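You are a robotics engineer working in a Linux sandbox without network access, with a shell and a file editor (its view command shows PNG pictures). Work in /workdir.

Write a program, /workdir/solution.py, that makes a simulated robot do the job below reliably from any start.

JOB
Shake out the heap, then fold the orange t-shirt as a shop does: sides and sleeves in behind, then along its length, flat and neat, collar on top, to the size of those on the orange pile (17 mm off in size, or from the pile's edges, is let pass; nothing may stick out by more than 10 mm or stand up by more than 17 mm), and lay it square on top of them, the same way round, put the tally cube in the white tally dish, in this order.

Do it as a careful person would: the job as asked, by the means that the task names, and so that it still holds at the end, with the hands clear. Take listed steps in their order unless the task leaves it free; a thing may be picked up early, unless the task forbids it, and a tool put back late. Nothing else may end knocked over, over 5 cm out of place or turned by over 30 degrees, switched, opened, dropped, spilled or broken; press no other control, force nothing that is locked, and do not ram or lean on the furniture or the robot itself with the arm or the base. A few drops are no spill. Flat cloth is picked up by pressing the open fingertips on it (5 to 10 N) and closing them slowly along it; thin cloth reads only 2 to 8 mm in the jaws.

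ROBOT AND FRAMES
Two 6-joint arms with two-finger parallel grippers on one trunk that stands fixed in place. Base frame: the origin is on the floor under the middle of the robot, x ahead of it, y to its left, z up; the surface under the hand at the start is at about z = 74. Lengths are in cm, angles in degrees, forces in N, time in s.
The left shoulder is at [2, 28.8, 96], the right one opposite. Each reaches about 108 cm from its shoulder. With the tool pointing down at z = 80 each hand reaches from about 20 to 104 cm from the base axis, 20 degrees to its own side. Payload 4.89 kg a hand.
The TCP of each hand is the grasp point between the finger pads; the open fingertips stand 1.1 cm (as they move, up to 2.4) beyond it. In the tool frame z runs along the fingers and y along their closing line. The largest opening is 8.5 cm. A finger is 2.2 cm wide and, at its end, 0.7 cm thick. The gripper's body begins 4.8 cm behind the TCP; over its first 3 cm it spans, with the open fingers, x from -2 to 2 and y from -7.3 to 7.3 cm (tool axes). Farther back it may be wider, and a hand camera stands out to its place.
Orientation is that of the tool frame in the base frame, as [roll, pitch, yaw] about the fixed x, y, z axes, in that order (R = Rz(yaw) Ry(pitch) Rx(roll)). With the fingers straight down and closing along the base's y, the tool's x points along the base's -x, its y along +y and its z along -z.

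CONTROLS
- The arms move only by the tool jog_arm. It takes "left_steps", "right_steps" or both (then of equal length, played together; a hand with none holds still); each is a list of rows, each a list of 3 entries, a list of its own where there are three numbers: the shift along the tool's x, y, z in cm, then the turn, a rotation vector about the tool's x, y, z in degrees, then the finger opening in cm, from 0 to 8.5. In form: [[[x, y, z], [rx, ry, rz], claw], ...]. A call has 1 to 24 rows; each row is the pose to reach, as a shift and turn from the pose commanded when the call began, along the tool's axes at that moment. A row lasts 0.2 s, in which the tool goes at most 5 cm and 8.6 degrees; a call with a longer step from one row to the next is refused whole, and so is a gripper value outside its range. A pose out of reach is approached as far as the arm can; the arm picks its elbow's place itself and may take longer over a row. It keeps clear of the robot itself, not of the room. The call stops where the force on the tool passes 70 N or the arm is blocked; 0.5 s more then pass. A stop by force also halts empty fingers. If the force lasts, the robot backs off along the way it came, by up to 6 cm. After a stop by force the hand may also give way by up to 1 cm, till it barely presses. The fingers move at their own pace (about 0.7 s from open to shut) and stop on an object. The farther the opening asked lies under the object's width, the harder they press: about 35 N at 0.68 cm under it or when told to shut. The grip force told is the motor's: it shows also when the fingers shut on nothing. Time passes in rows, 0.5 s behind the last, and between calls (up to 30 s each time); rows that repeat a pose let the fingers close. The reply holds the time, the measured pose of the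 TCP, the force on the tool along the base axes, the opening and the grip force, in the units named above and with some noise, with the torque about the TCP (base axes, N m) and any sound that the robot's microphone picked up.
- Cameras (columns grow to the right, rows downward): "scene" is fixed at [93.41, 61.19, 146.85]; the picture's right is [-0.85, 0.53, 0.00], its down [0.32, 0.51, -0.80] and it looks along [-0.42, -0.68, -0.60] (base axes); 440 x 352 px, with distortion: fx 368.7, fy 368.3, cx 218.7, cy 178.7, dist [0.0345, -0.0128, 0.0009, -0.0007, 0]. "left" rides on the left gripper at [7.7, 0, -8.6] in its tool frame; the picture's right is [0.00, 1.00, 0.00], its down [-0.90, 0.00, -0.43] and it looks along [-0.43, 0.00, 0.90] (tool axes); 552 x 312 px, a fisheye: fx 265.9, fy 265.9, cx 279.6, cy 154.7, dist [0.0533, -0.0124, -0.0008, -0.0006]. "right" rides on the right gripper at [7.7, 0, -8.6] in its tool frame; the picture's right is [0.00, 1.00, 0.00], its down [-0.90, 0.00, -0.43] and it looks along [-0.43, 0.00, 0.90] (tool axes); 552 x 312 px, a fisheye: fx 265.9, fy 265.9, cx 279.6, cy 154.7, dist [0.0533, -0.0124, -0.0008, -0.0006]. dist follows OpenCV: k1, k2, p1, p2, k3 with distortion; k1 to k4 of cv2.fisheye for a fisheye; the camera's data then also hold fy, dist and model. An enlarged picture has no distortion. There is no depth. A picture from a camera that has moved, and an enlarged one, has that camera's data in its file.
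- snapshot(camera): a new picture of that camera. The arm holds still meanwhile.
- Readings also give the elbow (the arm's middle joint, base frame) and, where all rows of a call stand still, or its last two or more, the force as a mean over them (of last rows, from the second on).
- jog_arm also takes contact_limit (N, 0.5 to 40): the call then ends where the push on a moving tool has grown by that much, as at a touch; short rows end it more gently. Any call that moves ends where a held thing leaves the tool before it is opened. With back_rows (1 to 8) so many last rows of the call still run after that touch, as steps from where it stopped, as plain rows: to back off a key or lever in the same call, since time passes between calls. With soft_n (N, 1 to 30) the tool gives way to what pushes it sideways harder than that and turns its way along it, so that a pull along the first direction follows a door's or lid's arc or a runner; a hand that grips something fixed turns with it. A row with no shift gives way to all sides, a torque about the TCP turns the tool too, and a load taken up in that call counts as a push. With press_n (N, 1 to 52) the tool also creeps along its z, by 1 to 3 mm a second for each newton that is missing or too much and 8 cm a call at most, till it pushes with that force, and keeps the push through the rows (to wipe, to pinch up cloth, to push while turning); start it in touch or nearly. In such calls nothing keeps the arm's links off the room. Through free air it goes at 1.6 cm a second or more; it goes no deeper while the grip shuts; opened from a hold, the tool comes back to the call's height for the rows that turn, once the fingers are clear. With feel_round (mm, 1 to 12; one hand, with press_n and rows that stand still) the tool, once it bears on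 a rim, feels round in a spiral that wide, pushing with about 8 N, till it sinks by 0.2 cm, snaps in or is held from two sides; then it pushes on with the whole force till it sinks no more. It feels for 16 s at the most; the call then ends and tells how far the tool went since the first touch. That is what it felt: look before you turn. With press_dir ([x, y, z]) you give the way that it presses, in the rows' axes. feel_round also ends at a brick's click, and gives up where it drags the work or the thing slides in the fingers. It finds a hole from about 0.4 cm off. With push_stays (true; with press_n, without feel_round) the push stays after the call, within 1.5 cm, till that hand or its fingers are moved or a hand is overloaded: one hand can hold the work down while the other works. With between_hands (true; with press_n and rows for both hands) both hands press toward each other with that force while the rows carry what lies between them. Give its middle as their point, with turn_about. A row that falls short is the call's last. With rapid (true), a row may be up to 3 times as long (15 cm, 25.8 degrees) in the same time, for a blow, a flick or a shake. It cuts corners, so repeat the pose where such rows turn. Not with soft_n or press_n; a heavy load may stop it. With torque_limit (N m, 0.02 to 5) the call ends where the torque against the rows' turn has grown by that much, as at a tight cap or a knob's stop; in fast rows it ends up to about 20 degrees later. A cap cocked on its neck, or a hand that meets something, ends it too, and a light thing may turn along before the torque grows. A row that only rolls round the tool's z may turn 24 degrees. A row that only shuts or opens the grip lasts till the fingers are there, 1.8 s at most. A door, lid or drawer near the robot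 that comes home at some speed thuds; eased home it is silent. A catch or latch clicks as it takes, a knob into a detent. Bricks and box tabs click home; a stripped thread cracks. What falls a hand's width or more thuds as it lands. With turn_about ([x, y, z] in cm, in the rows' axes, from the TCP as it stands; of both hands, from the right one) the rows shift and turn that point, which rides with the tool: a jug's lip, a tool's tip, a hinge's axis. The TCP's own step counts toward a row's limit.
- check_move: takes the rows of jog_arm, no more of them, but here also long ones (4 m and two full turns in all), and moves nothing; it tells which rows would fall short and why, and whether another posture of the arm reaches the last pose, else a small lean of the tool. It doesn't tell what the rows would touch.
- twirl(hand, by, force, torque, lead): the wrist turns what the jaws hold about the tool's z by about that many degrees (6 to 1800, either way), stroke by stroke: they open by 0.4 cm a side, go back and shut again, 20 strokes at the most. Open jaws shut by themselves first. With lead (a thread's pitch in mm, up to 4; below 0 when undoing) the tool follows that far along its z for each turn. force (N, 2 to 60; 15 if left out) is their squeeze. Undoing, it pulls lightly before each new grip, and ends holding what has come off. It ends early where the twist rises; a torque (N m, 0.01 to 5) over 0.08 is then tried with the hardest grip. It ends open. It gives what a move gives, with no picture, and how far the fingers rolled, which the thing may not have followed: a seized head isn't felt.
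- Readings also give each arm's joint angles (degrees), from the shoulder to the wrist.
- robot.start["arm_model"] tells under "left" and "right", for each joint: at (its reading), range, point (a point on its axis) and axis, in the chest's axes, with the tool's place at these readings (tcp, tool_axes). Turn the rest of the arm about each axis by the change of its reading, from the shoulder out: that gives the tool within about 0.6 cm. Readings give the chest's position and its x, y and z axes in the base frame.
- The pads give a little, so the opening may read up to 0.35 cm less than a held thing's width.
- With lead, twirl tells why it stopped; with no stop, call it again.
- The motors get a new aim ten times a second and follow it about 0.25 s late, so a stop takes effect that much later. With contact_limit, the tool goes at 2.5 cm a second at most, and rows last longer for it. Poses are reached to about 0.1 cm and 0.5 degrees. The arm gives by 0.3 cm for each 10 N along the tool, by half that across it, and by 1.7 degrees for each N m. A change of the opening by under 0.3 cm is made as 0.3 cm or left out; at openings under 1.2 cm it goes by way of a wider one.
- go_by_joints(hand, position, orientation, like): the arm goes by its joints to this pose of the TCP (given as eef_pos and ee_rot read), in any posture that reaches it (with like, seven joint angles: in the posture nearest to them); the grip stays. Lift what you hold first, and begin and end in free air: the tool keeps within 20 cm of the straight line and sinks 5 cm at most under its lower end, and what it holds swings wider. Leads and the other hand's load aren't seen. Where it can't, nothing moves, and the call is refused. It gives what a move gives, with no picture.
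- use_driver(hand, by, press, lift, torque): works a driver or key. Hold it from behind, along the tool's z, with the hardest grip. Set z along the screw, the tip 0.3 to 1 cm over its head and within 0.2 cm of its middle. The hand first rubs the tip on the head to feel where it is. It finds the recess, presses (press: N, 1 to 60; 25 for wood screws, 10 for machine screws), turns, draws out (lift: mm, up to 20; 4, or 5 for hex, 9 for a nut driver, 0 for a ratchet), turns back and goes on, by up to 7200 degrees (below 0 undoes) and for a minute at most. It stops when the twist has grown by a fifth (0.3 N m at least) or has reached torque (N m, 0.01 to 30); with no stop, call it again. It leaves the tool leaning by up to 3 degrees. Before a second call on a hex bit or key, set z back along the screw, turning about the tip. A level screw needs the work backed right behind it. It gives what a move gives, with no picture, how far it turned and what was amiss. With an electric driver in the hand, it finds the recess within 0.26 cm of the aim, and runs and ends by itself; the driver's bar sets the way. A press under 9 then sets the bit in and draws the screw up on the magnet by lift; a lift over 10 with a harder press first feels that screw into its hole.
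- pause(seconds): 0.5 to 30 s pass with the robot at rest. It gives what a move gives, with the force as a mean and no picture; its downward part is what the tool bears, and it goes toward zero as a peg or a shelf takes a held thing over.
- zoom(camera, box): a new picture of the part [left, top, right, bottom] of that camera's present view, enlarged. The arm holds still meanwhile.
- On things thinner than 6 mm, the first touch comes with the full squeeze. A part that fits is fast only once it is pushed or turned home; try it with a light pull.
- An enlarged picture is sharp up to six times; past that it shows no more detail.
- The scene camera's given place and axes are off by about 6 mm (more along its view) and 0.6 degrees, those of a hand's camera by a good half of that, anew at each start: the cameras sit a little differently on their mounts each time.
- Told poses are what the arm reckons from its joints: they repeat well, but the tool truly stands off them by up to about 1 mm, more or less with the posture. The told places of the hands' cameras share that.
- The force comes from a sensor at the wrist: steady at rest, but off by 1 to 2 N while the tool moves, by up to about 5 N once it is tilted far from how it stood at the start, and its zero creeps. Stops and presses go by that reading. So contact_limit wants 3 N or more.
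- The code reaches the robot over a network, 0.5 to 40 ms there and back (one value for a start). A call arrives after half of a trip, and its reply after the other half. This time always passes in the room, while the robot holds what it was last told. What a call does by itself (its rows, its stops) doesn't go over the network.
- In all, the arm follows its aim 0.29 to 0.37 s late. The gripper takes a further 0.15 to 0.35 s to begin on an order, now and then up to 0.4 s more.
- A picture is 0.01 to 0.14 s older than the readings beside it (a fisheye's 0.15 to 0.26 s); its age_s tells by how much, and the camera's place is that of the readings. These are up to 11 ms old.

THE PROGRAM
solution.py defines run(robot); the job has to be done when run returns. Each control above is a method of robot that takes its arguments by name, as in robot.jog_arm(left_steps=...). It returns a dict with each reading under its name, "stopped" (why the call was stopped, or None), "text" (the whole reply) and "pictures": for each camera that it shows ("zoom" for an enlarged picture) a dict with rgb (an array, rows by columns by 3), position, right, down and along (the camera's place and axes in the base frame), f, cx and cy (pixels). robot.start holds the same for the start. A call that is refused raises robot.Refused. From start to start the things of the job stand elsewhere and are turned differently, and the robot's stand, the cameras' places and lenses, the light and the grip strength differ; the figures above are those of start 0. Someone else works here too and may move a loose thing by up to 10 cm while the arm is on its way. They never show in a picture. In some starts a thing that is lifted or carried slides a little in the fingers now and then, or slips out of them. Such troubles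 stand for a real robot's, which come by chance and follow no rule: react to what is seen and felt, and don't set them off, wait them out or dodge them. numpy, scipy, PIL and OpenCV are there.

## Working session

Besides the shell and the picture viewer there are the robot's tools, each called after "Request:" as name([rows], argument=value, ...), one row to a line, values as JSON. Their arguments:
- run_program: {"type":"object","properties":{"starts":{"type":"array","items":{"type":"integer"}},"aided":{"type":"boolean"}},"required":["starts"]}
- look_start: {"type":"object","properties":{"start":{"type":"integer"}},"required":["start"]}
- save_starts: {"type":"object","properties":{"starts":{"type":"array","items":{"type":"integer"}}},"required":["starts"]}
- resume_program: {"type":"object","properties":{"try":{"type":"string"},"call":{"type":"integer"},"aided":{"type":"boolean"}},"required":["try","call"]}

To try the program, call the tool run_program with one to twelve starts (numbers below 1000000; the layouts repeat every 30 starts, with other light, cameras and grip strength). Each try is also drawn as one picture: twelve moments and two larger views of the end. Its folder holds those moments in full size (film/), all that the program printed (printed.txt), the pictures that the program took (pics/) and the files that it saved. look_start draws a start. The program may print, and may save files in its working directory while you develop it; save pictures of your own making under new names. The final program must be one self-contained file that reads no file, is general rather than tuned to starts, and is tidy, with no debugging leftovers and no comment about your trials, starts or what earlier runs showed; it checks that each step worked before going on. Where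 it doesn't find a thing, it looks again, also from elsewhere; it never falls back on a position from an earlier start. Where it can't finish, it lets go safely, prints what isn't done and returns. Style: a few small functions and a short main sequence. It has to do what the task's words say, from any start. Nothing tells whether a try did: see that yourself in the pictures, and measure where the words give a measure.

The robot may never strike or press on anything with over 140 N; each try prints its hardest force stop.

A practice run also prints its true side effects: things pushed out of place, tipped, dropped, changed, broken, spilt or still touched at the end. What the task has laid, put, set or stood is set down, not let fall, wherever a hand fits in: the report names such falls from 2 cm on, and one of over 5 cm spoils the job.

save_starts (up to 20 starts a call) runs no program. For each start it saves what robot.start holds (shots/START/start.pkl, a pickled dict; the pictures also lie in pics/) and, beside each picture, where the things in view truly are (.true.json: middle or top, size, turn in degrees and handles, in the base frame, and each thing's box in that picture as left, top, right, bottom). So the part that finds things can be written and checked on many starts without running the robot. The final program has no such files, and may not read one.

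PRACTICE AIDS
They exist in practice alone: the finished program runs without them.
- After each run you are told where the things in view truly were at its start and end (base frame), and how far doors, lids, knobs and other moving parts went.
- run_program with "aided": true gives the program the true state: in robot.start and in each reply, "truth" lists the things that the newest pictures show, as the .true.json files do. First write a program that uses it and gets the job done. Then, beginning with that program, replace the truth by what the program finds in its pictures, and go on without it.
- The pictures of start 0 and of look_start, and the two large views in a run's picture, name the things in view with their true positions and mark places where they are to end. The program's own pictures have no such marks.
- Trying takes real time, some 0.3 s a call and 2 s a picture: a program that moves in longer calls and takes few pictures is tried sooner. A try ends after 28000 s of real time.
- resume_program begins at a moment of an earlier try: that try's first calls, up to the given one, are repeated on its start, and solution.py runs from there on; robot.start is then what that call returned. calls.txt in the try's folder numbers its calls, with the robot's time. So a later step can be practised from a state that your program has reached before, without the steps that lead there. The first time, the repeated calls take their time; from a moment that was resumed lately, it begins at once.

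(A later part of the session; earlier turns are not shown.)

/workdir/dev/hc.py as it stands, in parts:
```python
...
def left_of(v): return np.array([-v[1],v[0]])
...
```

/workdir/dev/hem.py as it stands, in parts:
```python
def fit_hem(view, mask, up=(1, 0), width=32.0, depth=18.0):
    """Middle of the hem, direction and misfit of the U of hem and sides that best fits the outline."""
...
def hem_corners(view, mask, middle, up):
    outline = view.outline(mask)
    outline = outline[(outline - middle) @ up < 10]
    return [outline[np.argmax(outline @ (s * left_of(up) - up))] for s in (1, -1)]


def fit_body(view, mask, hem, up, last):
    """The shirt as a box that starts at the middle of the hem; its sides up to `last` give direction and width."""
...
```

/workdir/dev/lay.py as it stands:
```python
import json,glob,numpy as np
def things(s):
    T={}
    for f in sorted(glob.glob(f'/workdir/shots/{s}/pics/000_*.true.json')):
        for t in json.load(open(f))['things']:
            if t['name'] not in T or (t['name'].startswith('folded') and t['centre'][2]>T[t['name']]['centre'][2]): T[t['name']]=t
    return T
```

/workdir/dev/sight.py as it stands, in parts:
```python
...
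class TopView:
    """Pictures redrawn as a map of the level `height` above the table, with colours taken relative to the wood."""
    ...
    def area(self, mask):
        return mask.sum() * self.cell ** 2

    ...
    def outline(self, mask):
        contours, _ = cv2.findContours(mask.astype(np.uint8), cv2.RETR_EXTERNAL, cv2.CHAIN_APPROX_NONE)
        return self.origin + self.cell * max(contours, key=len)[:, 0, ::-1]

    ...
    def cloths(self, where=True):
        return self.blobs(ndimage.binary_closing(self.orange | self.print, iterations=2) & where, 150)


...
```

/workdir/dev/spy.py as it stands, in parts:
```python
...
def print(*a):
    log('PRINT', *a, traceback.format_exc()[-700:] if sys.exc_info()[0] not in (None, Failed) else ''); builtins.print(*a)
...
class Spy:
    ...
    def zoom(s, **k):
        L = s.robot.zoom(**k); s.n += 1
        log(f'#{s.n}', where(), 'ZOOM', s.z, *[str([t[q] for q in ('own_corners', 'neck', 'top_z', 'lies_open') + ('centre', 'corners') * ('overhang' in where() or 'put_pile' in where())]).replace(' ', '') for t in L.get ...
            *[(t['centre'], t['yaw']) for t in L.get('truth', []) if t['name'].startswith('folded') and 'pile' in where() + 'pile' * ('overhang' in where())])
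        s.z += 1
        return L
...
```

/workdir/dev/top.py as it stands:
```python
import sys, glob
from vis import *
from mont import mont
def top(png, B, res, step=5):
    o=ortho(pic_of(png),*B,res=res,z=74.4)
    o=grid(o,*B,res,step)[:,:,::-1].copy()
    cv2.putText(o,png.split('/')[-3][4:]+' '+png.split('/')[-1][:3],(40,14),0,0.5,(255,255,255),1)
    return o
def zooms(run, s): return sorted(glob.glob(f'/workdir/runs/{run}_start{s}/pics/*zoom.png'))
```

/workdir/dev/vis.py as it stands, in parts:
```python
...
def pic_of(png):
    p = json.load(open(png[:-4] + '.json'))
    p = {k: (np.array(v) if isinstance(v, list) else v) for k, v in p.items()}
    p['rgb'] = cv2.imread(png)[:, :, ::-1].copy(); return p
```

```bash
cd /workdir/dev; cat mm.py; python3 mm.py ../runs/054_start2053/pics/{077,089,101,112,133,185}_zoom.png; cat motion.py
```

```text
import cv2,sys,numpy as np,glob
ims=[cv2.imread(f) for f in sys.argv[1:]]
ims=[cv2.resize(i,(600,600*i.shape[0]//i.shape[1])) for i in ims]
h=max(i.shape[0] for i in ims); ims=[np.pad(i,((0,h-i.shape[0]),(0,0),(0,0))) for i in ims]
while len(ims)%3: ims.append(ims[0]*0)
cv2.imwrite('/workdir/m.png',np.vstack([np.hstack(ims[i:i+3]) for i in range(0,len(ims),3)]))
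"""Shake out a heaped t-shirt, fold it as a shop does, lay it on the pile and put the tally cube in its dish.

A pose is [x, y, height of the fingertips over the table, yaw, lean toward x, lean toward y, finger opening].
`up` is a shirt's direction from hem to collar. Lengths are in cm, angles in degrees.
"""
from collections import namedtuple

import numpy as np
import cv2
from scipy import ndimage, optimize
from scipy.spatial.transform import Rotation

TABLE = 74.0
PILE = 4.2
HANDS = ('left', 'right')
SIDE = {'left': 1.0, 'right': -1.0}
BASE = {'left': np.array([6.0, 42.0]), 'right': np.array([6.0, -42.0])}
TIP = 2.3
UP = np.eye(7)[2]
Box = namedtuple('Box', 'middle up length width')


# ---------------------------------------------------------------- Moving the arms

def unit(v):
    v = np.asarray(v, float)
    return v / max(np.linalg.norm(v), 1e-9)


def heading(deg):
    return np.array([np.cos(np.radians(deg)), np.sin(np.radians(deg))])


def angle(v):
    return np.degrees(np.arctan2(v[1], v[0]))


def left_of(v):
    return np.array([-v[1], v[0]])


def wrap(deg, about=0.0, period=360.0):
    return (deg - about + period / 2) % period - period / 2 + about


def pose(xy, height, yaw=0.0, lean=(0.0, 0.0), grip=0.0):
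    return np.array([xy[0], xy[1], height, yaw, lean[0], lean[1], grip], float)


def frame(p):
    """Place of the TCP and axes of the tool for a pose."""
    c, s = heading(p[3])
    axes = cv2.Rodrigues(np.radians([p[5], -p[4], 0.0]))[0] @ [[-c, -s, 0], [-s, c, 0], [0, 0, -1.0]]
    return np.array([p[0], p[1], TABLE + p[2]]) - TIP * axes[:, 2], axes


def read_pose(hand, reading):
    axes = Rotation.from_euler('xyz', reading[hand + '_ee_rot'], degrees=True).as_matrix()
    tip = np.array(reading[hand + '_eef_pos']) + TIP * axes[:, 2]
    lean = unit(axes[:2, 2]) * np.degrees(np.arccos(min(1.0, -axes[2, 2])))
    level = Rotation.from_rotvec([-lean[1], lean[0], 0], degrees=True).as_matrix() @ axes
    yaw = wrap(angle(-level[:2, 0]), -SIDE[hand] * reading[hand + '_joint angles'][0])
    return pose(tip, tip[2] - TABLE, yaw, lean, np.clip(reading[hand + '_width'], 0, 8.5))


def spare_reach(hand, p):
    """How far the arm is from being stretched out, and from meeting its own base."""
    tcp, axes = frame(p)
    z = axes[:, 2]
    wrist = tcp - 24.2 * z - [*BASE[hand], 96.0]
    rho = max(np.hypot(wrist[0], wrist[1]), 13.4)
    ax, ay = left_of(heading(angle(wrist) + SIDE[hand] * np.degrees(np.arcsin(13.3 / rho))))
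    link = unit([-z[2] * ay, z[2] * ax, z[0] * ay - z[1] * ax])
    return (81.7 - np.linalg.norm(wrist + 13.3 * SIDE[hand] * np.array([ax, ay, 0.0]) - 10.0 * link),
            rho - np.interp(wrist[2], (17, 25), (26.7, 18.5)))


def within_reach(hand, p, way=None, spare=2.0):
    """The pose, leaning as much more as the arm needs to get there; along `way` if one is given."""
    far, near = spare_reach(hand, p)
    if min(far, near) >= spare:
        return p
    out = unit(p[:2] - BASE[hand]) * np.sign(near - far)
    step = np.zeros(7)
    step[4:6] = out if way is None else way * np.sign(way @ out)
    leans = np.arange(0.0, 76.0, 7.5)
    room = np.array([min(spare_reach(hand, p + k * step)) for k in leans])
    best = room.argmax() + 1
    return p + np.interp(spare, room[:best], leans[:best]) * step


def lean_needed(hand, p, way=None):
    p = within_reach(hand, p, way)
    return np.linalg.norm(p[4:6]) if min(spare_reach(hand, p)) > 1.5 else 90.0


def off_wall(p, wall):
    """The pose, leaning no more than leaves the wrist clear of the wall."""
    p = p.copy()
    p[4] = max(p[4], -np.degrees(np.arcsin(np.clip((wall - 5 - p[0]) / 32, -1, 1))))
    return p


def stride(a, b, speed, turn):
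    """The step from one pose to another, as a share of what a row may take."""
    (p, r), (q, s) = frame(a), frame(b)
    turned = np.degrees(np.arccos(np.clip((np.trace(r.T @ s) - 1) / 2, -1, 1)))
    return max(np.linalg.norm(q - p) / speed, turned / turn)


class Arms:
    """Turns ways of poses into rows for the robot. `at` is where each hand was last sent."""
    def __init__(self, robot):
        self.robot = robot
        self.reading = robot.start
        self.wall = np.inf
        self.camera_error = {h: np.zeros(3) for h in HANDS}
        self.at = {h: read_pose(h, robot.start) for h in HANDS}

    def rows(self, ways, speed, turn):
        rows = {h: [self.at[h]] for h in ways}
        for k in range(max(map(len, ways.values()))):
            goal = {h: within_reach(h, off_wall(w[min(k, len(w) - 1)], self.wall)) for h, w in ways.items()}
            count = max(1, *(int(np.ceil(max(stride(rows[h][-1], goal[h], speed, turn),
                                             abs(goal[h][3] - rows[h][-1][3]) / turn))) for h in ways))
            while True:
                leg = {h: [within_reach(h, p, spare=1.0) for p in np.linspace(rows[h][-1], goal[h], count + 1)[1:]] for h in ways}
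                if count > 60 or all(stride(a, b, speed, turn) < 1.02 for h in ways for a, b in zip(rows[h][-1:] + leg[h], leg[h])):
                    break
                count += 1 + count // 5
            for h in ways:
                rows[h] += [np.append(p[:6], goal[h][6]) for p in leg[h]]
        return {h: r[1:] for h, r in rows.items()}

    def steps(self, hand, rows):
        origin, axes = frame(self.at[hand])
        return [[(axes.T @ (tcp - origin)).tolist(), Rotation.from_matrix(axes.T @ turned).as_rotvec(degrees=True).tolist(), float(row[6])]
                for row, (tcp, turned) in zip(rows, map(frame, rows))]

    def can_go(self, ways):
        steps = {h + '_steps': self.steps(h, [within_reach(h, p) for p in poses]) for h, poses in ways.items()}
        return 'fall short' not in self.robot.check_move(**steps)['text']

    def move(self, ways, speed=4.8, **options):
        """Take the hands through their poses, in step; tells whether they got to the last."""
        rows = self.rows({h: np.atleast_2d(w) for h, w in ways.items()}, speed, 24.0 if options.get('rapid') else 8.2)
        for first in range(0, max(map(len, rows.values())), 24):
            part = {h: r[first:first + 24] for h, r in rows.items()}
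            self.reading = self.robot.jog_arm(**{h + '_steps': self.steps(h, r) for h, r in part.items()}, **options)
            told = {h: read_pose(h, self.reading) for h in part}
            short = self.reading['stopped'] or any(np.linalg.norm(told[h][:3] - r[-1][:3]) > 1.5 for h, r in part.items())
            for h, r in part.items():
                rests_in_air = len(r) > 2 and r[-1][2] > 10 and np.allclose(r[-1], r[-3])
                self.at[h] = np.append(told[h][:6], r[-1][6]) if short or rests_in_air else r[-1]
            if short:
                return False
        return True

    def shifted(self, hand, xy=(0.0, 0.0), up=0.0, grip=None):
        p = self.at[hand] + [xy[0], xy[1], up, 0, 0, 0, 0]
        p[6] = p[6] if grip is None else grip
        return p

    def force(self, hand):
        return np.array(self.reading[hand + '_contact_force'])

    def width(self, hand):
        return self.reading[hand + '_width']

    def holds(self, hand):
        return self.at[hand][6] < self.width(hand) - 0.12
```

View /workdir/m.png

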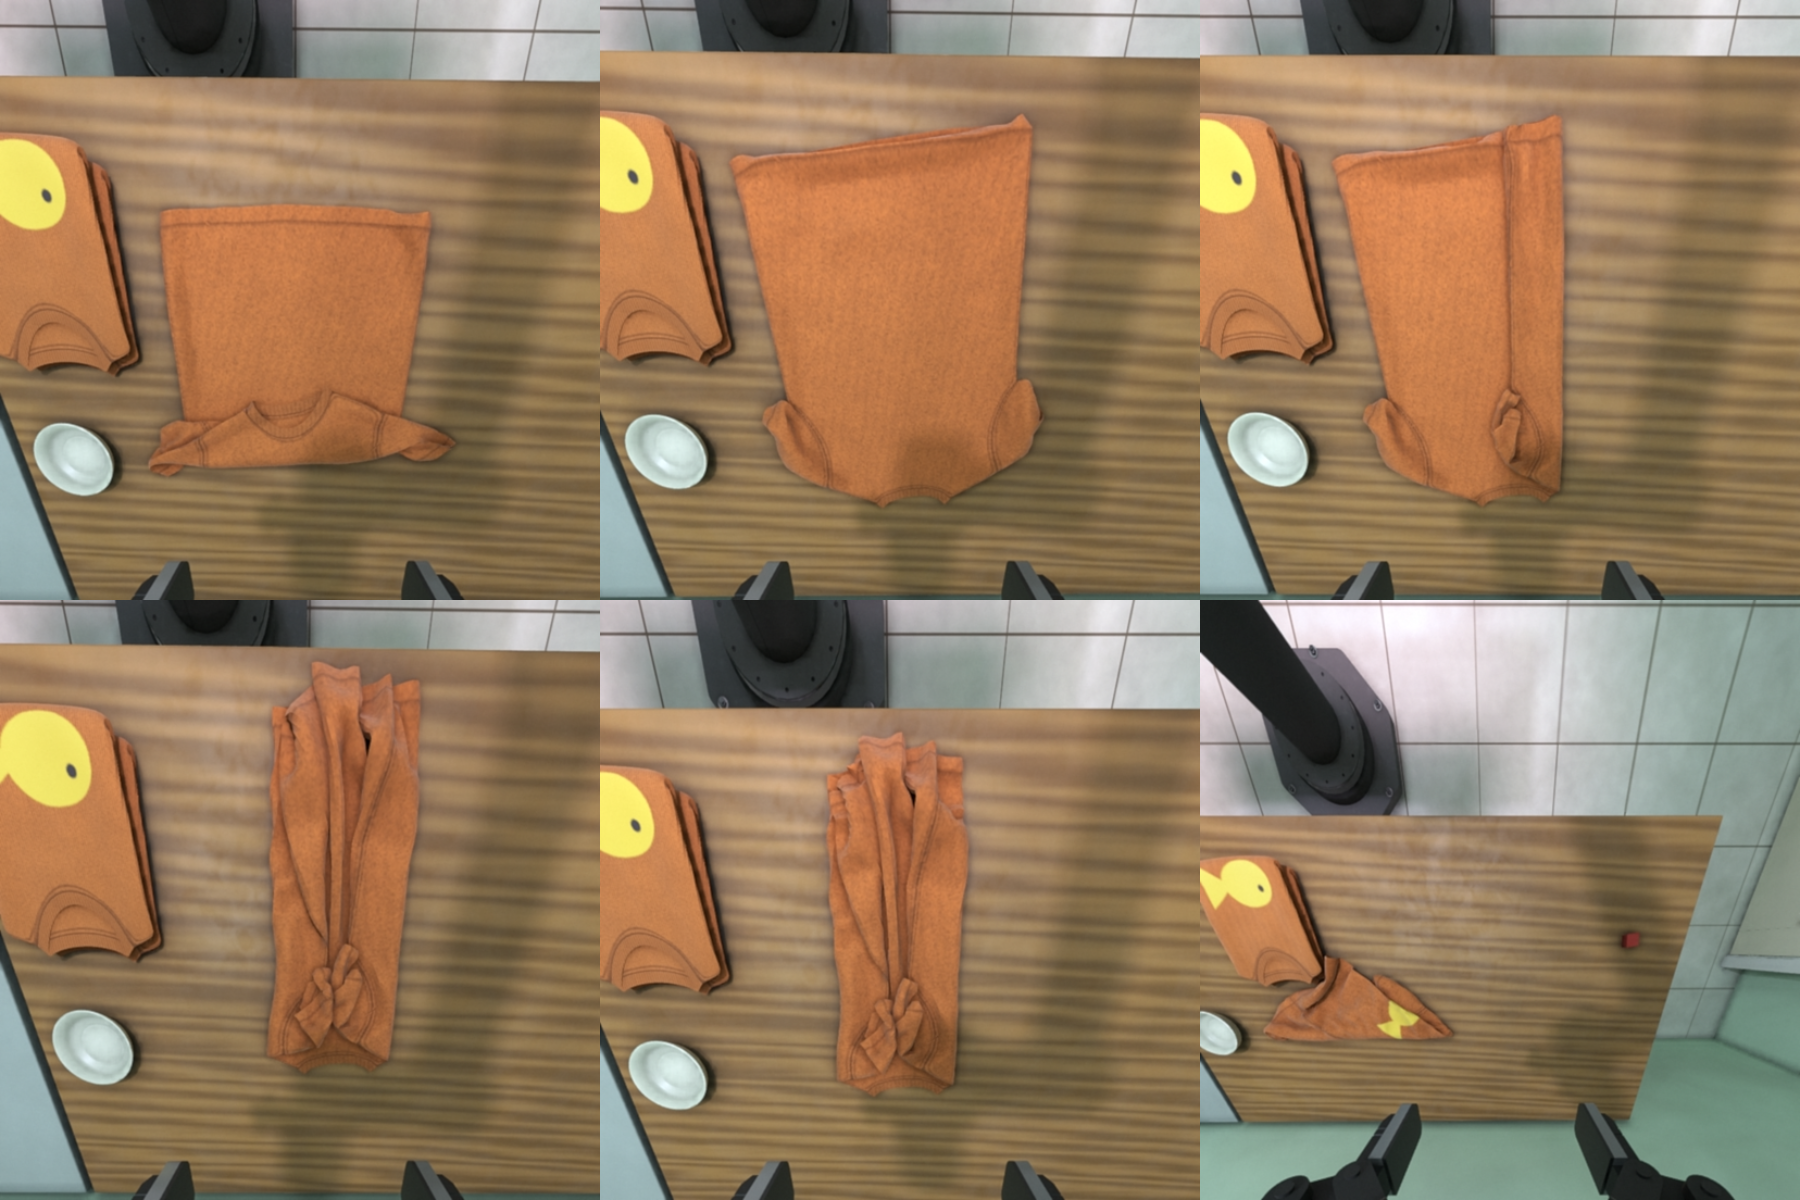

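```bash
cd /workdir/dev; cat b.sh; cat spy.py; cat e13.py; cat sight.py
```

```text
#!/bin/bash
cd /workdir/dev; cat motion.py sight.py hem.py hands.py job.py "$@" spy.py > /workdir/solution.py; python3 -m pyflakes /workdir/solution.py 2>/dev/null | head


import sys, time, inspect, traceback, builtins
T0 = time.time()
def fmt(x):
    if isinstance(x, (np.ndarray, float)): return str(np.round(x, 2).tolist())
    if isinstance(x, tuple): return '(' + ' '.join(map(fmt, x)) + ')'
    return str(x)
def log(*a):
    with open('log.txt', 'a') as f: f.write(f'[{time.time()-T0:4.0f}] ' + ' '.join(map(fmt, a)) + '\n')
def print(*a):
    log('PRINT', *a, traceback.format_exc()[-700:] if sys.exc_info()[0] not in (None, Failed) else ''); builtins.print(*a)
def where():
    return '/'.join([f.function for f in inspect.stack(0)[::-1] if f.frame.f_globals is globals() and f.function not in ('where', 'run', 'move', 'jog_arm', 'zoom', 'wrapped', '<lambda>', 'look', 'picture', 'go_alone', 'go_together', '<genexpr>', 'attempt', 'fold_and_stack', 'see', '<listcomp>', '__init__')])
class Spy:
    def __init__(s, robot): s.robot, s.start, s.Refused, s.n, s.z = robot, robot.start, robot.Refused, 0, 0
    def jog_arm(s, **k):
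        L = s.robot.jog_arm(**k); s.n += 1
        log(f'#{s.n}', where(), 't', L['t'], *[f"{h[0]} {np.round(read_pose(h, L)[:6], 1).tolist()} F{L[h+'_contact_force']} w{L[h+'_width']}" for h in HANDS if h + '_steps' in k], 'STOP ' + L['stopped'] if L['stopped'] else '',
            *['NOTE ' + x.replace('out of reach, approached as far as the arm can', 'OOR') for x in L['text'].split('\n') if 'reach' in x or 'clear' in x or 'sound' in x])
        return L
    def zoom(s, **k):
        L = s.robot.zoom(**k); s.n += 1
        log(f'#{s.n}', where(), 'ZOOM', s.z, *[str([t[q] for q in ('own_corners', 'neck', 'top_z', 'lies_open') + ('centre', 'corners') * ('overhang' in where() or 'put_pile' in where())]).replace(' ', '') for t in L.get('truth', []) if t['name'] == 'orange t-shirt'],
            *[(t['centre'], t['yaw']) for t in L.get('truth', []) if t['name'].startswith('folded') and 'pile' in where() + 'pile' * ('overhang' in where())])
        s.z += 1
        return L
    def __getattr__(s, name): return getattr(s.robot, name)
def spied(name):
    f = globals()[name]
    def wrapped(*a, **k):
        r = f(*a, **k); log('  =', name, *[x for x in (r if isinstance(r, tuple) else [r]) if not isinstance(x, TopView) and np.size(x) < 9]); return r
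    globals()[name] = wrapped
for _n in SPIED if 'SPIED' in globals() else ('fit_box', 'fit_body', 'fit_hem', 'far_ends', 'find_cube', 'find_dish', 'overhang', 'shift_into_reach', 'unmoved'):
    if _n in globals(): spied(_n)
_run = run
def run(robot):
    try: _run(Spy(robot))
    except Exception: log('CRASH', traceback.format_exc()); builtins.print('CRASH')
_calibrate = calibrate
def calibrate(arms, hand, *a):
    _calibrate(arms, hand, *a); log('  = camera_error', hand, arms.camera_error[hand])
_tally = tally
def tally(arms, room):
    pass
    _tally(arms, room)

VAR = 0.2
def run(robot):
    arms = Arms(robot); room = Room(arms)
    for h in HANDS: arms.at[h][6] = 0
    up = heading(arms.at['left'][3]); out = -left_of(up); log(arms.at['left'], arms.at['right'])
    near = lambda: robot.zoom(camera='right', box=[130, 90, 430, 312])
    near()
    if VAR == 0:
        arms.move({h: arms.shifted(h, up=0.2, grip=3.0) for h in HANDS}); near()
        ways = {h: parting(arms.at, h, -out) for h in HANDS}
        for k in range(3):
            arms.move({h: ways[h][k] for h in HANDS}); near()
    else:
        let_go(arms, -out, ['left'])
        let_go(arms, -VAR * out, ['right']); near()
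    look(arms, arms.at['right'][:2] - 12 * up, 36, 0.4, 36)
# ---------------------------------------------------------------- Finding things in pictures

class TopView:
    """Pictures redrawn as a map of the level `height` above the table, with colours taken relative to the wood."""

    def __init__(self, pictures, centre, half, height=0.4, cell=0.15):
        self.origin, self.cell = np.asarray(centre, float) - half, cell
        self.xy = self.origin + cell * np.moveaxis(np.indices((np.ones(2) * 2 * half / cell).astype(int)), 0, -1)
        nearest = np.argmin([np.linalg.norm(self.xy - p['position'][:2], axis=-1) for p in pictures], axis=0)
        self.red, self.yellow, self.light = np.choose(nearest, [self.colours(p, height) for p in pictures])
        self.orange = ndimage.binary_opening((self.red > 0.125) & (self.light > -2.0), iterations=round(0.3 / cell))
        washed_out = (self.red < -0.16) & (self.yellow > -0.12) & (self.light > 0.45)
        self.print = ndimage.binary_opening((self.red < -0.06) & (self.yellow > 0.2) | washed_out, iterations=round(0.3 / cell))

    def colours(self, picture, height):
        """Redness, yellowness and lightness over those of the wood, which is the least red of the browns round the map's middle.
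        Where the picture is overexposed, yellowness stands in for redness."""
        ray = np.dstack([self.xy, np.full(self.xy.shape[:2], TABLE + height)]) - picture['position']
        scale = picture['f'] / np.maximum(ray @ picture['along'], 1e-3)
        u, v = ray @ picture['right'] * scale + picture['cx'], ray @ picture['down'] * scale + picture['cy']
        r, g, b = np.log(np.moveaxis(cv2.GaussianBlur(picture['rgb'].astype(np.float32), (0, 0), 1.0) + 4, -1, 0))
        red, yellow, light = (cv2.remap(c, np.float32(u), np.float32(v), cv2.INTER_LINEAR, borderValue=-3.0) for c in (r - g, g - b, g))
        brown = (red > 0.03) & (yellow > 0.2) & (np.linalg.norm(self.xy - self.xy.mean((0, 1)), axis=-1) < 32)
        brown &= abs(yellow - (np.median(yellow[brown]) if brown.any() else 0)) < 0.2
        counts, edges = np.histogram(red[brown], 50, (0.0, 1.0))
        counts = ndimage.gaussian_filter1d(counts.astype(float), 1.5)
        peak = np.flatnonzero((counts == ndimage.maximum_filter1d(counts, 9)) & (counts >= 0.2 * counts.max()))[0]
        wood = brown & (abs(red - edges[peak] - 0.01) < 0.05)
        red_clips, green_clips = red + light > np.log(256), light > np.log(248)
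        red, yellow, light = (c - (np.median(c[wood]) if wood.any() else 1.0) for c in (red, yellow, light))
        bleached = red_clips & (red > -0.14) & (yellow < 0.26)
        return [np.where(bleached, np.maximum(red, yellow + 0.065), red), yellow, np.where(green_clips, 1.0, light)]

    def area(self, mask):
        return mask.sum() * self.cell ** 2

    def middle(self, mask):
        return self.xy[mask].mean(0)

    def blobs(self, mask, least, most=np.inf):
        labels, _ = ndimage.label(mask)
        areas = np.bincount(labels.ravel()) * self.cell ** 2
        return [ndimage.binary_fill_holes(labels == k) for k in range(1, len(areas)) if least < areas[k] < most]

    def outline(self, mask):
        contours, _ = cv2.findContours(mask.astype(np.uint8), cv2.RETR_EXTERNAL, cv2.CHAIN_APPROX_NONE)
        return self.origin + self.cell * max(contours, key=len)[:, 0, ::-1]

    def sample(self, image, xy):
        return ndimage.map_coordinates(image, np.moveaxis((xy - self.origin) / self.cell, -1, 0), order=1, mode='nearest')

    def depth(self, mask):
        return (ndimage.distance_transform_edt(mask) - ndimage.distance_transform_edt(~mask)) * self.cell

    def cloths(self, where=True):
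        return self.blobs(ndimage.binary_closing(self.orange | self.print, iterations=2) & where, 150)


def find_table(view):
    """The near right and the far left corner of the table top."""
    wood = (view.red > -0.1) & (view.yellow > -0.35)
    top = max(view.blobs(ndimage.binary_opening(wood, iterations=4), 500), key=np.sum, default=None)
    if top is None:
        return None
    xs, ys = view.xy[top.sum(1) > 0.5 * top.sum(1).max(), 0, 0], view.xy[0, top.sum(0) > 0.5 * top.sum(0).max(), 1]
    return np.array([[xs.min(), ys.min()], [xs.max(), ys.max()]])


def find_cube(view, table):
    spots = [m for m in view.blobs(view.orange & (view.red > 0.28), 2.5, 25)
             if np.all(abs(view.middle(m) - table.mean(0)) < np.ptp(table, axis=0) / 2)
             and np.median(view.red[ndimage.binary_dilation(m, iterations=round(2 / view.cell)) & ~m]) < 0.12]
    if not spots:
        return None
    cube = max(spots, key=lambda m: view.red[m].mean())
    return view.middle(cube), cv2.minAreaRect(view.outline(cube).astype(np.float32))[2]


def find_dish(view, radius=5.5):
    pale = ((view.red < -0.13) & (view.yellow < -0.2) & (view.light > -0.4)).astype(np.float32)
    wood = (abs(view.red) < 0.1).astype(np.float32)
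    steps = np.arange(-round(9 / view.cell), round(9 / view.cell) + 1) * view.cell
    r = np.hypot(*np.meshgrid(steps, steps))
    disc, ring = np.float32(r < radius), np.float32((r > radius) & (r < radius + 3))
    score = cv2.filter2D(pale, -1, disc / disc.sum()) + cv2.filter2D(wood, -1, ring / ring.sum())
    return (view.xy[np.unravel_index(score.argmax(), score.shape)], radius) if score.max() > 1.4 else None


def fit_box(outline, up):
    """Middle, lengthwise direction, length and width of a folded shirt; its sides give the direction."""
    up = heading(wrap(cv2.minAreaRect(outline.astype(np.float32))[2], angle(up), 90))
    for _ in range(2):
        u, n = outline @ up, outline @ left_of(up)
        u, n = u - (u.max() + u.min()) / 2, n - (n.max() + n.min()) / 2
        sides = [(abs(u) < 0.7 * u.max()) & (s * n > 0.5 * n.max()) for s in (1, -1)]
        up = unit(up + np.mean([np.polyfit(u[side], n[side], 1)[0] for side in sides]) * left_of(up))
    u, n = outline @ up, outline @ left_of(up)
    left, right = (np.median(n[side]) for side in sides)
    low, high = np.percentile(u, [3, 99])
    return Box((low + high) / 2 * up + (left + right) / 2 * left_of(up), up, high - low, left - right)


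def squareness(view, mask):
    return view.area(mask) / np.prod(cv2.minAreaRect(view.outline(mask).astype(np.float32))[1])


def find_pile(view):
    """The pile is the squarest cloth with a print on it; the print lies away from the collar."""
    piles = [m for m in view.cloths() if view.area(m & view.print) > 35 and squareness(view, m) > 0.8 and view.area(m) < 750]
    if not piles:
        return None
    pile = max(piles, key=lambda m: squareness(view, m))
    return fit_box(view.outline(pile), view.middle(pile) - view.middle(pile & view.print))


def find_shirt(view, pile):
    offset = view.xy - pile.middle
    on_pile = (abs(offset @ pile.up) < pile.length / 2 + 2) & (abs(offset @ left_of(pile.up)) < pile.width / 2 + 2)
    shirt = max(view.cloths(~on_pile), key=np.sum, default=None)
    return None if shirt is None else (view.middle(shirt), view, shirt)


def far_ends(outline, ignored):
    """The two points that lie farthest apart, left one first, not counting the way along `ignored`."""
    hull = cv2.convexHull(outline.astype(np.float32))[:, 0]
    flat = hull - np.outer(hull @ ignored, ignored)
    gaps = np.linalg.norm(flat[:, None] - flat, axis=-1)
    ends = hull[list(np.unravel_index(gaps.argmax(), gaps.shape))].astype(float)
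    return ends[np.argsort(-ends[:, 1])]
```

```bash
cd /workdir/dev; cat tv.py; cat > hs.py <<'E'
exec(open('tv.py').read())
exec(open('hem.py').read())
import glob,sys,pickle
from multiprocessing import Pool
def one(d):
    out=[]
    for z in sorted(glob.glob(d+'/pics/*zoom.png'))[9:]:
        p=pic_of(z); c=np.array(p['position'][:2])
        if not 74+45<p['position'][2]<74+49: continue
        v=TopView([p],c,36,0.4); m=[k for k in v.cloths() if v.area(k&v.print)<30]
        if not m: continue
        s=max(m,key=np.sum)
        if v.area(s)<1000: continue
        try:
            hem,up,mis=fit_hem(v,s,(1,0)); b=fit_body(v,s,hem,up,22); l,r=hem_corners(v,s,hem,up)
        except Exception as e: continue
        if b.width<28.5: break
        u,n=np.array([b.up,left_of(b.up)])@(v.outline(s)-b.middle).T
        k=(abs(n)<12)&(u<8); sk=np.degrees(np.polyfit(n[k],u[k],1)[0])
        out.append((z[-12:-9],round(b.length,1),round(b.width,1),round(np.linalg.norm(l-r),1),round(mis,2),round(sk,1),round(v.area(s))))
    return d,out
if __name__=='__main__':
    ds=[d for r in sys.argv[1:] for d in sorted(glob.glob(f'/workdir/runs/{r}_start*'))]
    for d,o in Pool(6).map(one,ds): print(d[-13:],len(o),*[tuple(map(lambda x: x if isinstance(x,str) else float(x),q)) for q in o[-1:]])
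E
python3 hs.py 048 051 054
```

```text
from top import zooms, pic_of, mont
from lay import things
exec(open('motion.py').read()+open('sight.py').read()+open('hem.py').read())
np.set_printoptions(precision=1,suppress=True)
048_start2022 2 ('060', 44.2, 32.9, 32.1, 0.33, 0.7, 1452.0)
048_start2023 2 ('089', 44.3, 32.7, 32.4, 0.29, -0.0, 1445.0)
048_start2024 2 ('060', 43.2, 32.4, 31.8, 0.26, 1.0, 1411.0)
048_start2025 2 ('059', 43.4, 32.7, 32.0, 0.29, 0.8, 1414.0)
048_start2026 2 ('059', 44.1, 33.5, 32.9, 0.47, 1.1, 1473.0)
048_start2027 1 ('058', 43.7, 32.1, 31.7, 0.21, 0.1, 1413.0)
048_start2028 2 ('060', 43.2, 32.4, 32.0, 0.27, -1.4, 1410.0)
048_start2029 2 ('060', 44.7, 33.3, 33.0, 0.52, -0.2, 1481.0)
048_start2030 1 ('059', 42.7, 31.5, 31.4, 0.25, -1.2, 1346.0)
048_start2031 2 ('059', 44.2, 33.3, 32.7, 0.43, 0.9, 1487.0)
048_start2032 2 ('060', 43.7, 32.6, 32.1, 0.25, 0.9, 1417.0)
048_start2033 2 ('060', 43.9, 33.4, 33.0, 0.47, 0.8, 1468.0)
051_start2034 2 ('059', 43.1, 32.7, 32.0, 0.28, 0.6, 1418.0)
051_start2035 2 ('060', 43.7, 32.9, 32.6, 0.35, -0.5, 1443.0)
051_start2036 2 ('059', 43.9, 32.9, 32.9, 0.3, 0.4, 1447.0)
051_start2037 2 ('060', 42.9, 32.1, 32.1, 0.17, 1.7, 1387.0)
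051_start2038 2 ('058', 43.6, 33.0, 32.4, 0.32, 0.7, 1427.0)
051_start2039 2 ('059', 42.6, 32.3, 31.7, 0.21, 0.6, 1378.0)
051_start2040 2 ('060', 44.0, 32.9, 32.1, 0.39, 2.1, 1446.0)
051_start2041 1 ('059', 43.7, 32.0, 32.0, 0.14, -0.5, 1381.0)
051_start2042 2 ('059', 43.7, 32.4, 32.1, 0.26, -0.3, 1411.0)
051_start2043 2 ('059', 43.4, 32.3, 31.8, 0.26, -1.1, 1398.0)
051_start2044 2 ('059', 42.8, 32.5, 31.8, 0.25, -0.1, 1382.0)
051_start2045 2 ('059', 43.4, 32.4, 31.7, 0.21, 0.7, 1404.0)
054_start2046 2 ('058', 43.1, 32.6, 32.1, 0.28, 1.1, 1404.0)
054_start2047 2 ('058', 44.4, 33.0, 32.0, 0.32, 0.6, 1453.0)
054_start2048 2 ('079', 42.8, 32.1, 31.2, 0.14, -0.7, 1353.0)
054_start2049 2 ('058', 43.7, 32.4, 31.8, 0.23, 0.8, 1422.0)
054_start2050 2 ('059', 43.4, 33.0, 32.1, 0.36, 0.2, 1437.0)
054_start2051 2 ('060', 44.0, 33.5, 32.6, 0.48, 0.4, 1462.0)
054_start2052 2 ('060', 43.3, 32.4, 31.5, 0.26, 1.3, 1424.0)
054_start2053 2 ('089', 43.4, 32.3, 31.8, 0.19, -1.5, 1396.0)
054_start2054 2 ('060', 43.9, 32.9, 31.8, 0.36, 0.6, 1450.0)
054_start2055 2 ('059', 42.9, 32.6, 31.7, 0.27, 0.5, 1385.0)
054_start2056 2 ('059', 43.1, 32.9, 32.0, 0.32, -0.1, 1405.0)
054_start2057 2 ('059', 43.4, 32.6, 32.3, 0.29, -0.3, 1406.0)
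```

```bash
cd /workdir/dev; python3 mm.py ../runs/054_start2053/pics/{089,101,112}_zoom.png ../runs/048_start2023/pics/089_zoom.png $(ls ../runs/048_start2023/pics/*zoom.png | awk -F/ '$5>"090"' | head -2) ../runs/054_start2050/pics/059_zoom.png $(ls ../runs/054_start2050/pics/*zoom.png | awk -F/ '$5>"060"' | head -2); sed -n 55,95p ../runs/048_start2023/calls.txt | tr '\n' ';'
```

```text
55 126.7 s jog_arm;56 128.3 s jog_arm;57 129.6 s jog_arm;58 135.1 s jog_arm;59 135.1 s zoom;60 138.9 s jog_arm;61 140.0 s jog_arm;62 141.9 s jog_arm;63 146.4 s jog_arm;64 150.7 s jog_arm;65 152.3 s jog_arm;66 153.7 s jog_arm;67 158.8 s jog_arm;68 158.8 s zoom;69 162.6 s jog_arm;70 163.7 s jog_arm;71 165.6 s jog_arm;72 168.5 s jog_arm;73 170.1 s jog_arm;74 171.4 s jog_arm;75 175.7 s jog_arm;76 175.7 s zoom;77 178.8 s jog_arm;78 179.9 s jog_arm;79 181.8 s jog_arm;80 184.6 s jog_arm;81 186.2 s jog_arm;82 187.5 s jog_arm;83 193.0 s jog_arm;84 193.0 s zoom;85 196.5 s jog_arm;86 197.6 s jog_arm;87 199.5 s jog_arm;88 204.2 s jog_arm;89 205.8 s jog_arm;90 207.1 s jog_arm;91 212.7 s jog_arm;92 212.7 s zoom;93 216.6 s jog_arm;94 216.6 s check_move;95 220.5 s jog_arm;
```

View /workdir/m.png

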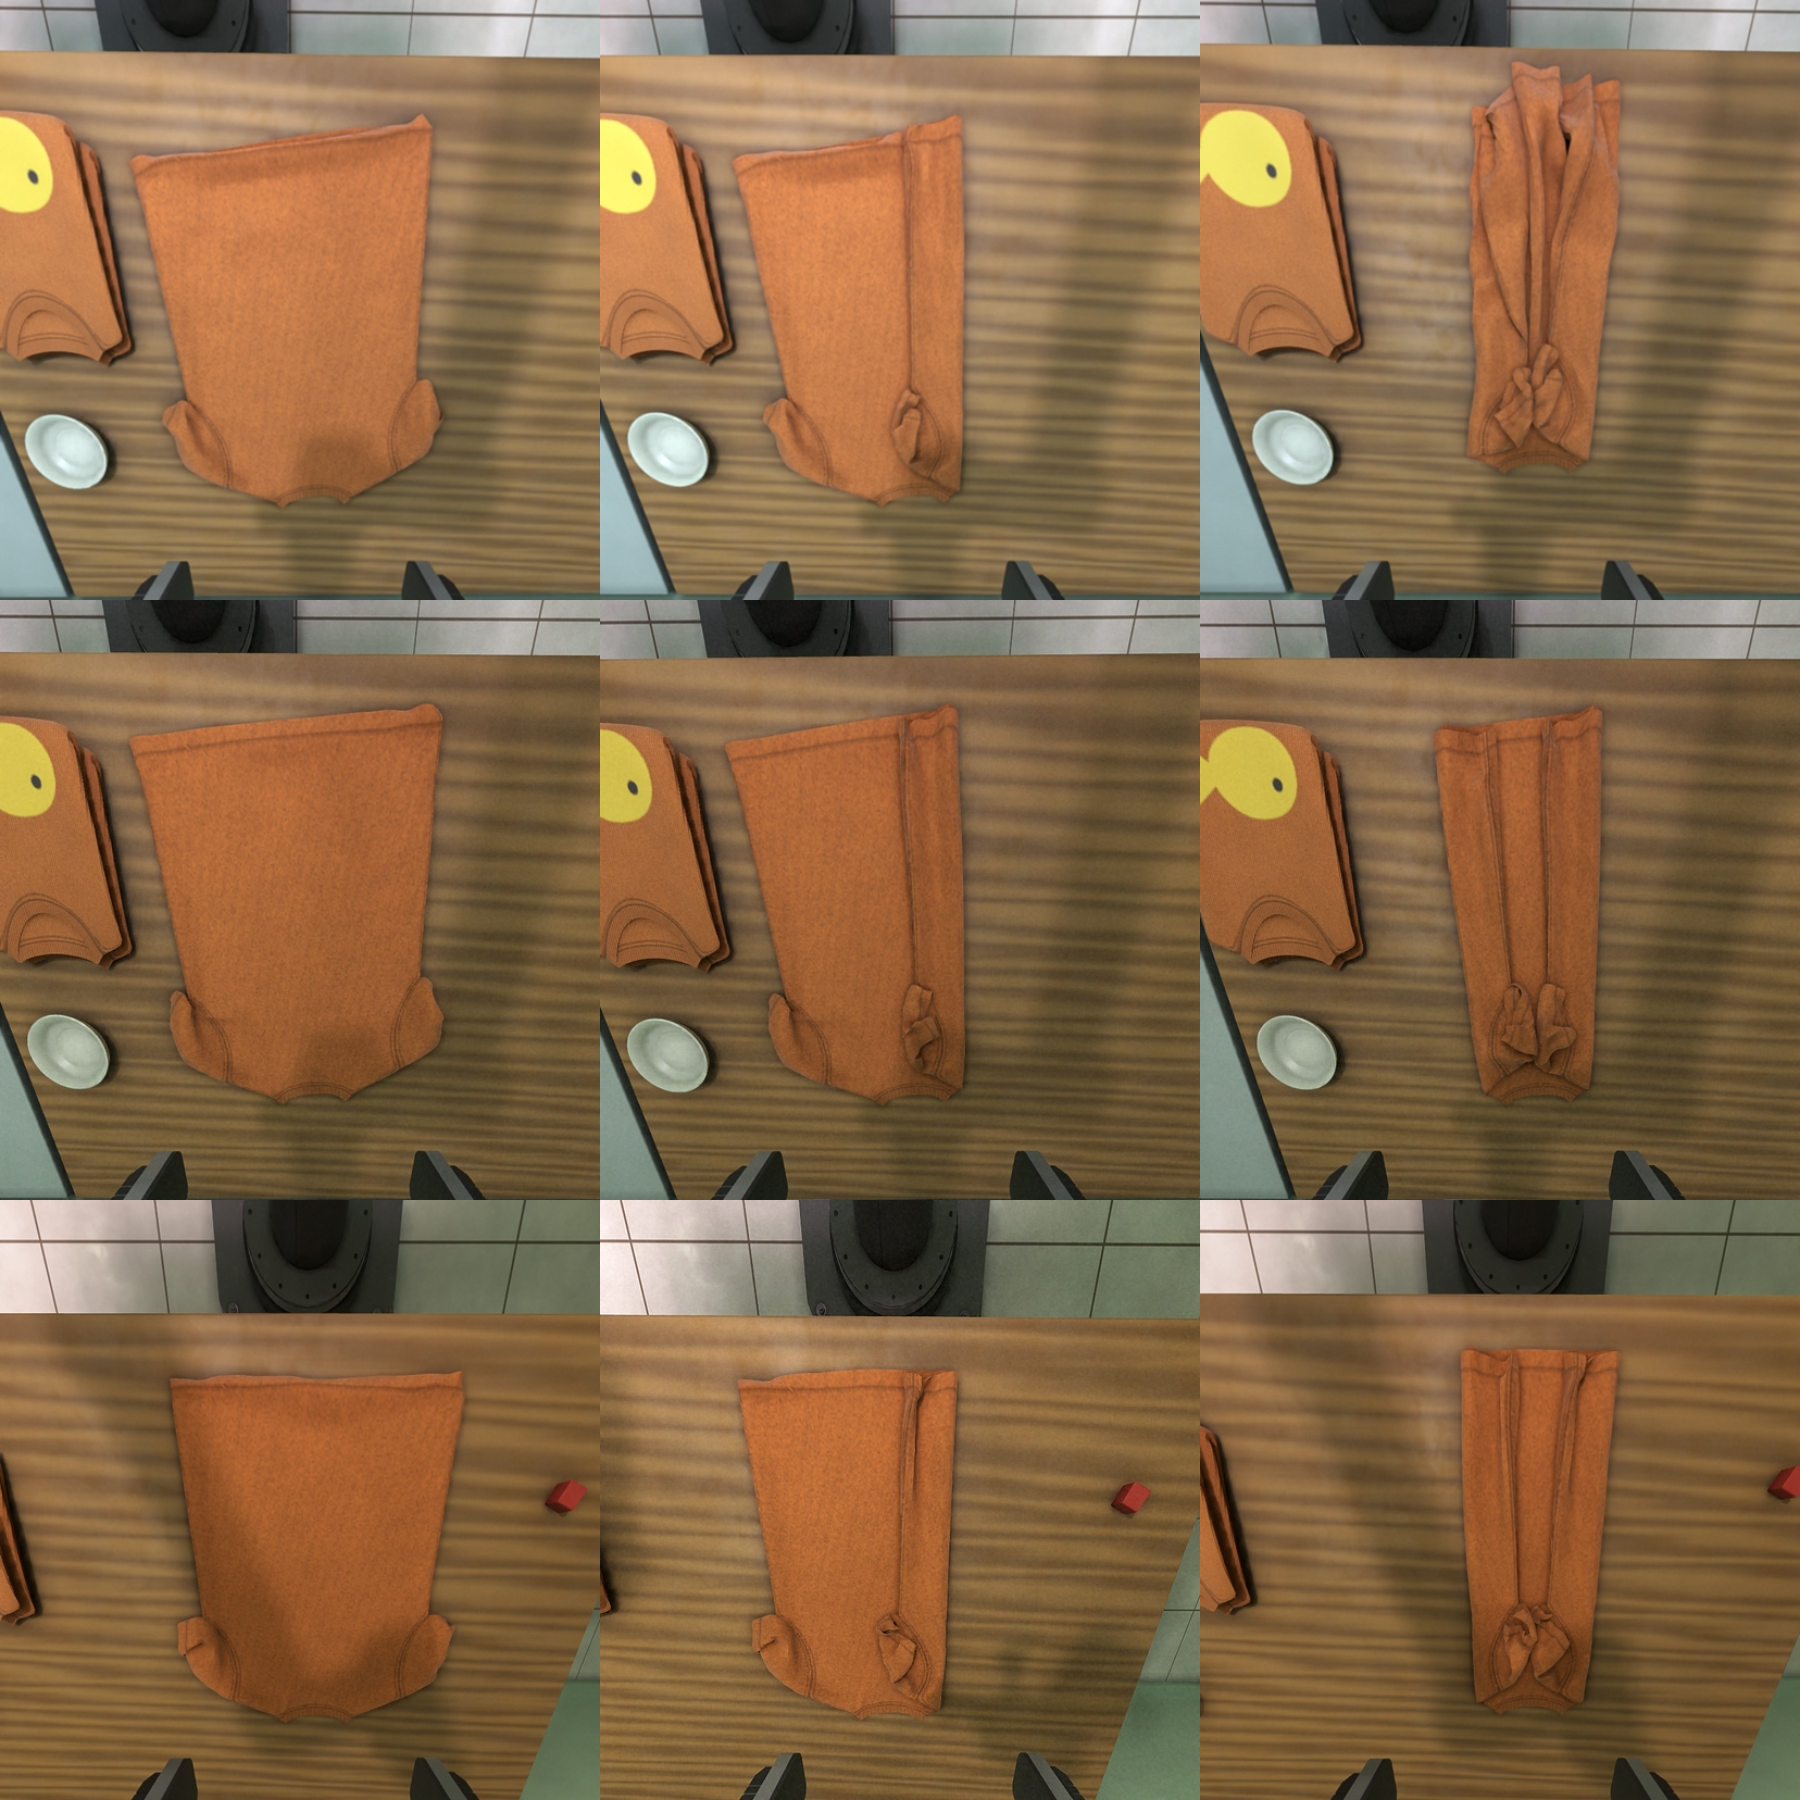

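```bash
cd /workdir/dev; cat > hs2.py <<'E'
exec(open('hs.py').read().split("if __name__")[0])
def img(d):
    d,o=one(d)
    if not o: return None
    z=d+'/pics/'+o[-1][0]+'_zoom.png'; p=pic_of(z); v=TopView([p],np.array(p['position'][:2]),36,0.4)
    s=max([k for k in v.cloths() if v.area(k&v.print)<30],key=np.sum)
    hem,up,mis=fit_hem(v,s,(1,0)); b=fit_body(v,s,hem,up,22)
    U,N=np.meshgrid(np.arange(-3,10,0.1),np.arange(-19,19,0.1),indexing='ij')
    xy=b.middle+U[...,None]*b.up+N[...,None]*left_of(b.up)
    ray=np.dstack([xy,np.full(U.shape,74.4)])-p['position']; k=p['f']/(ray@p['along'])
    im=cv2.remap(p['rgb'],np.float32(ray@p['right']*k+p['cx']),np.float32(ray@p['down']*k+p['cy']),cv2.INTER_LINEAR)[:,:,::-1]
    im=np.clip((im*(200/np.median(im[60:,40:-40,2]))-60)*1.5,0,255).astype(np.uint8).copy()
    cv2.putText(im,d[-13:-10]+' '+d[-4:],(5,18),0,0.5,(255,255,255),1); return im
if __name__=='__main__':
    ds=[d for r in sys.argv[1:] for d in sorted(glob.glob(f'/workdir/runs/{r}_start*'))]
    ims=[i for i in Pool(6).map(img,ds) if i is not None]
    while len(ims)%5: ims.append(ims[0]*0)
    cv2.imwrite('/workdir/m.png',np.vstack([np.hstack(ims[i:i+5]) for i in range(0,len(ims),5)]))
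E
ls ../runs | cut -c1-3 | uniq -c | tail -22 | tr '\n' ' '; python3 hs2.py $(ls ../runs | cut -c1-3 | uniq -c | awk '$1>=10{print $2}' | tail -5)
```

```text
     12 033       1 034      12 035       1 036       1 037      12 038      12 039       1 040       1 041      12 042       1 043       1 044       1 045       1 046       1 047      12 048       1 049       1 050      12 051       1 052       1 053      12 054 
```

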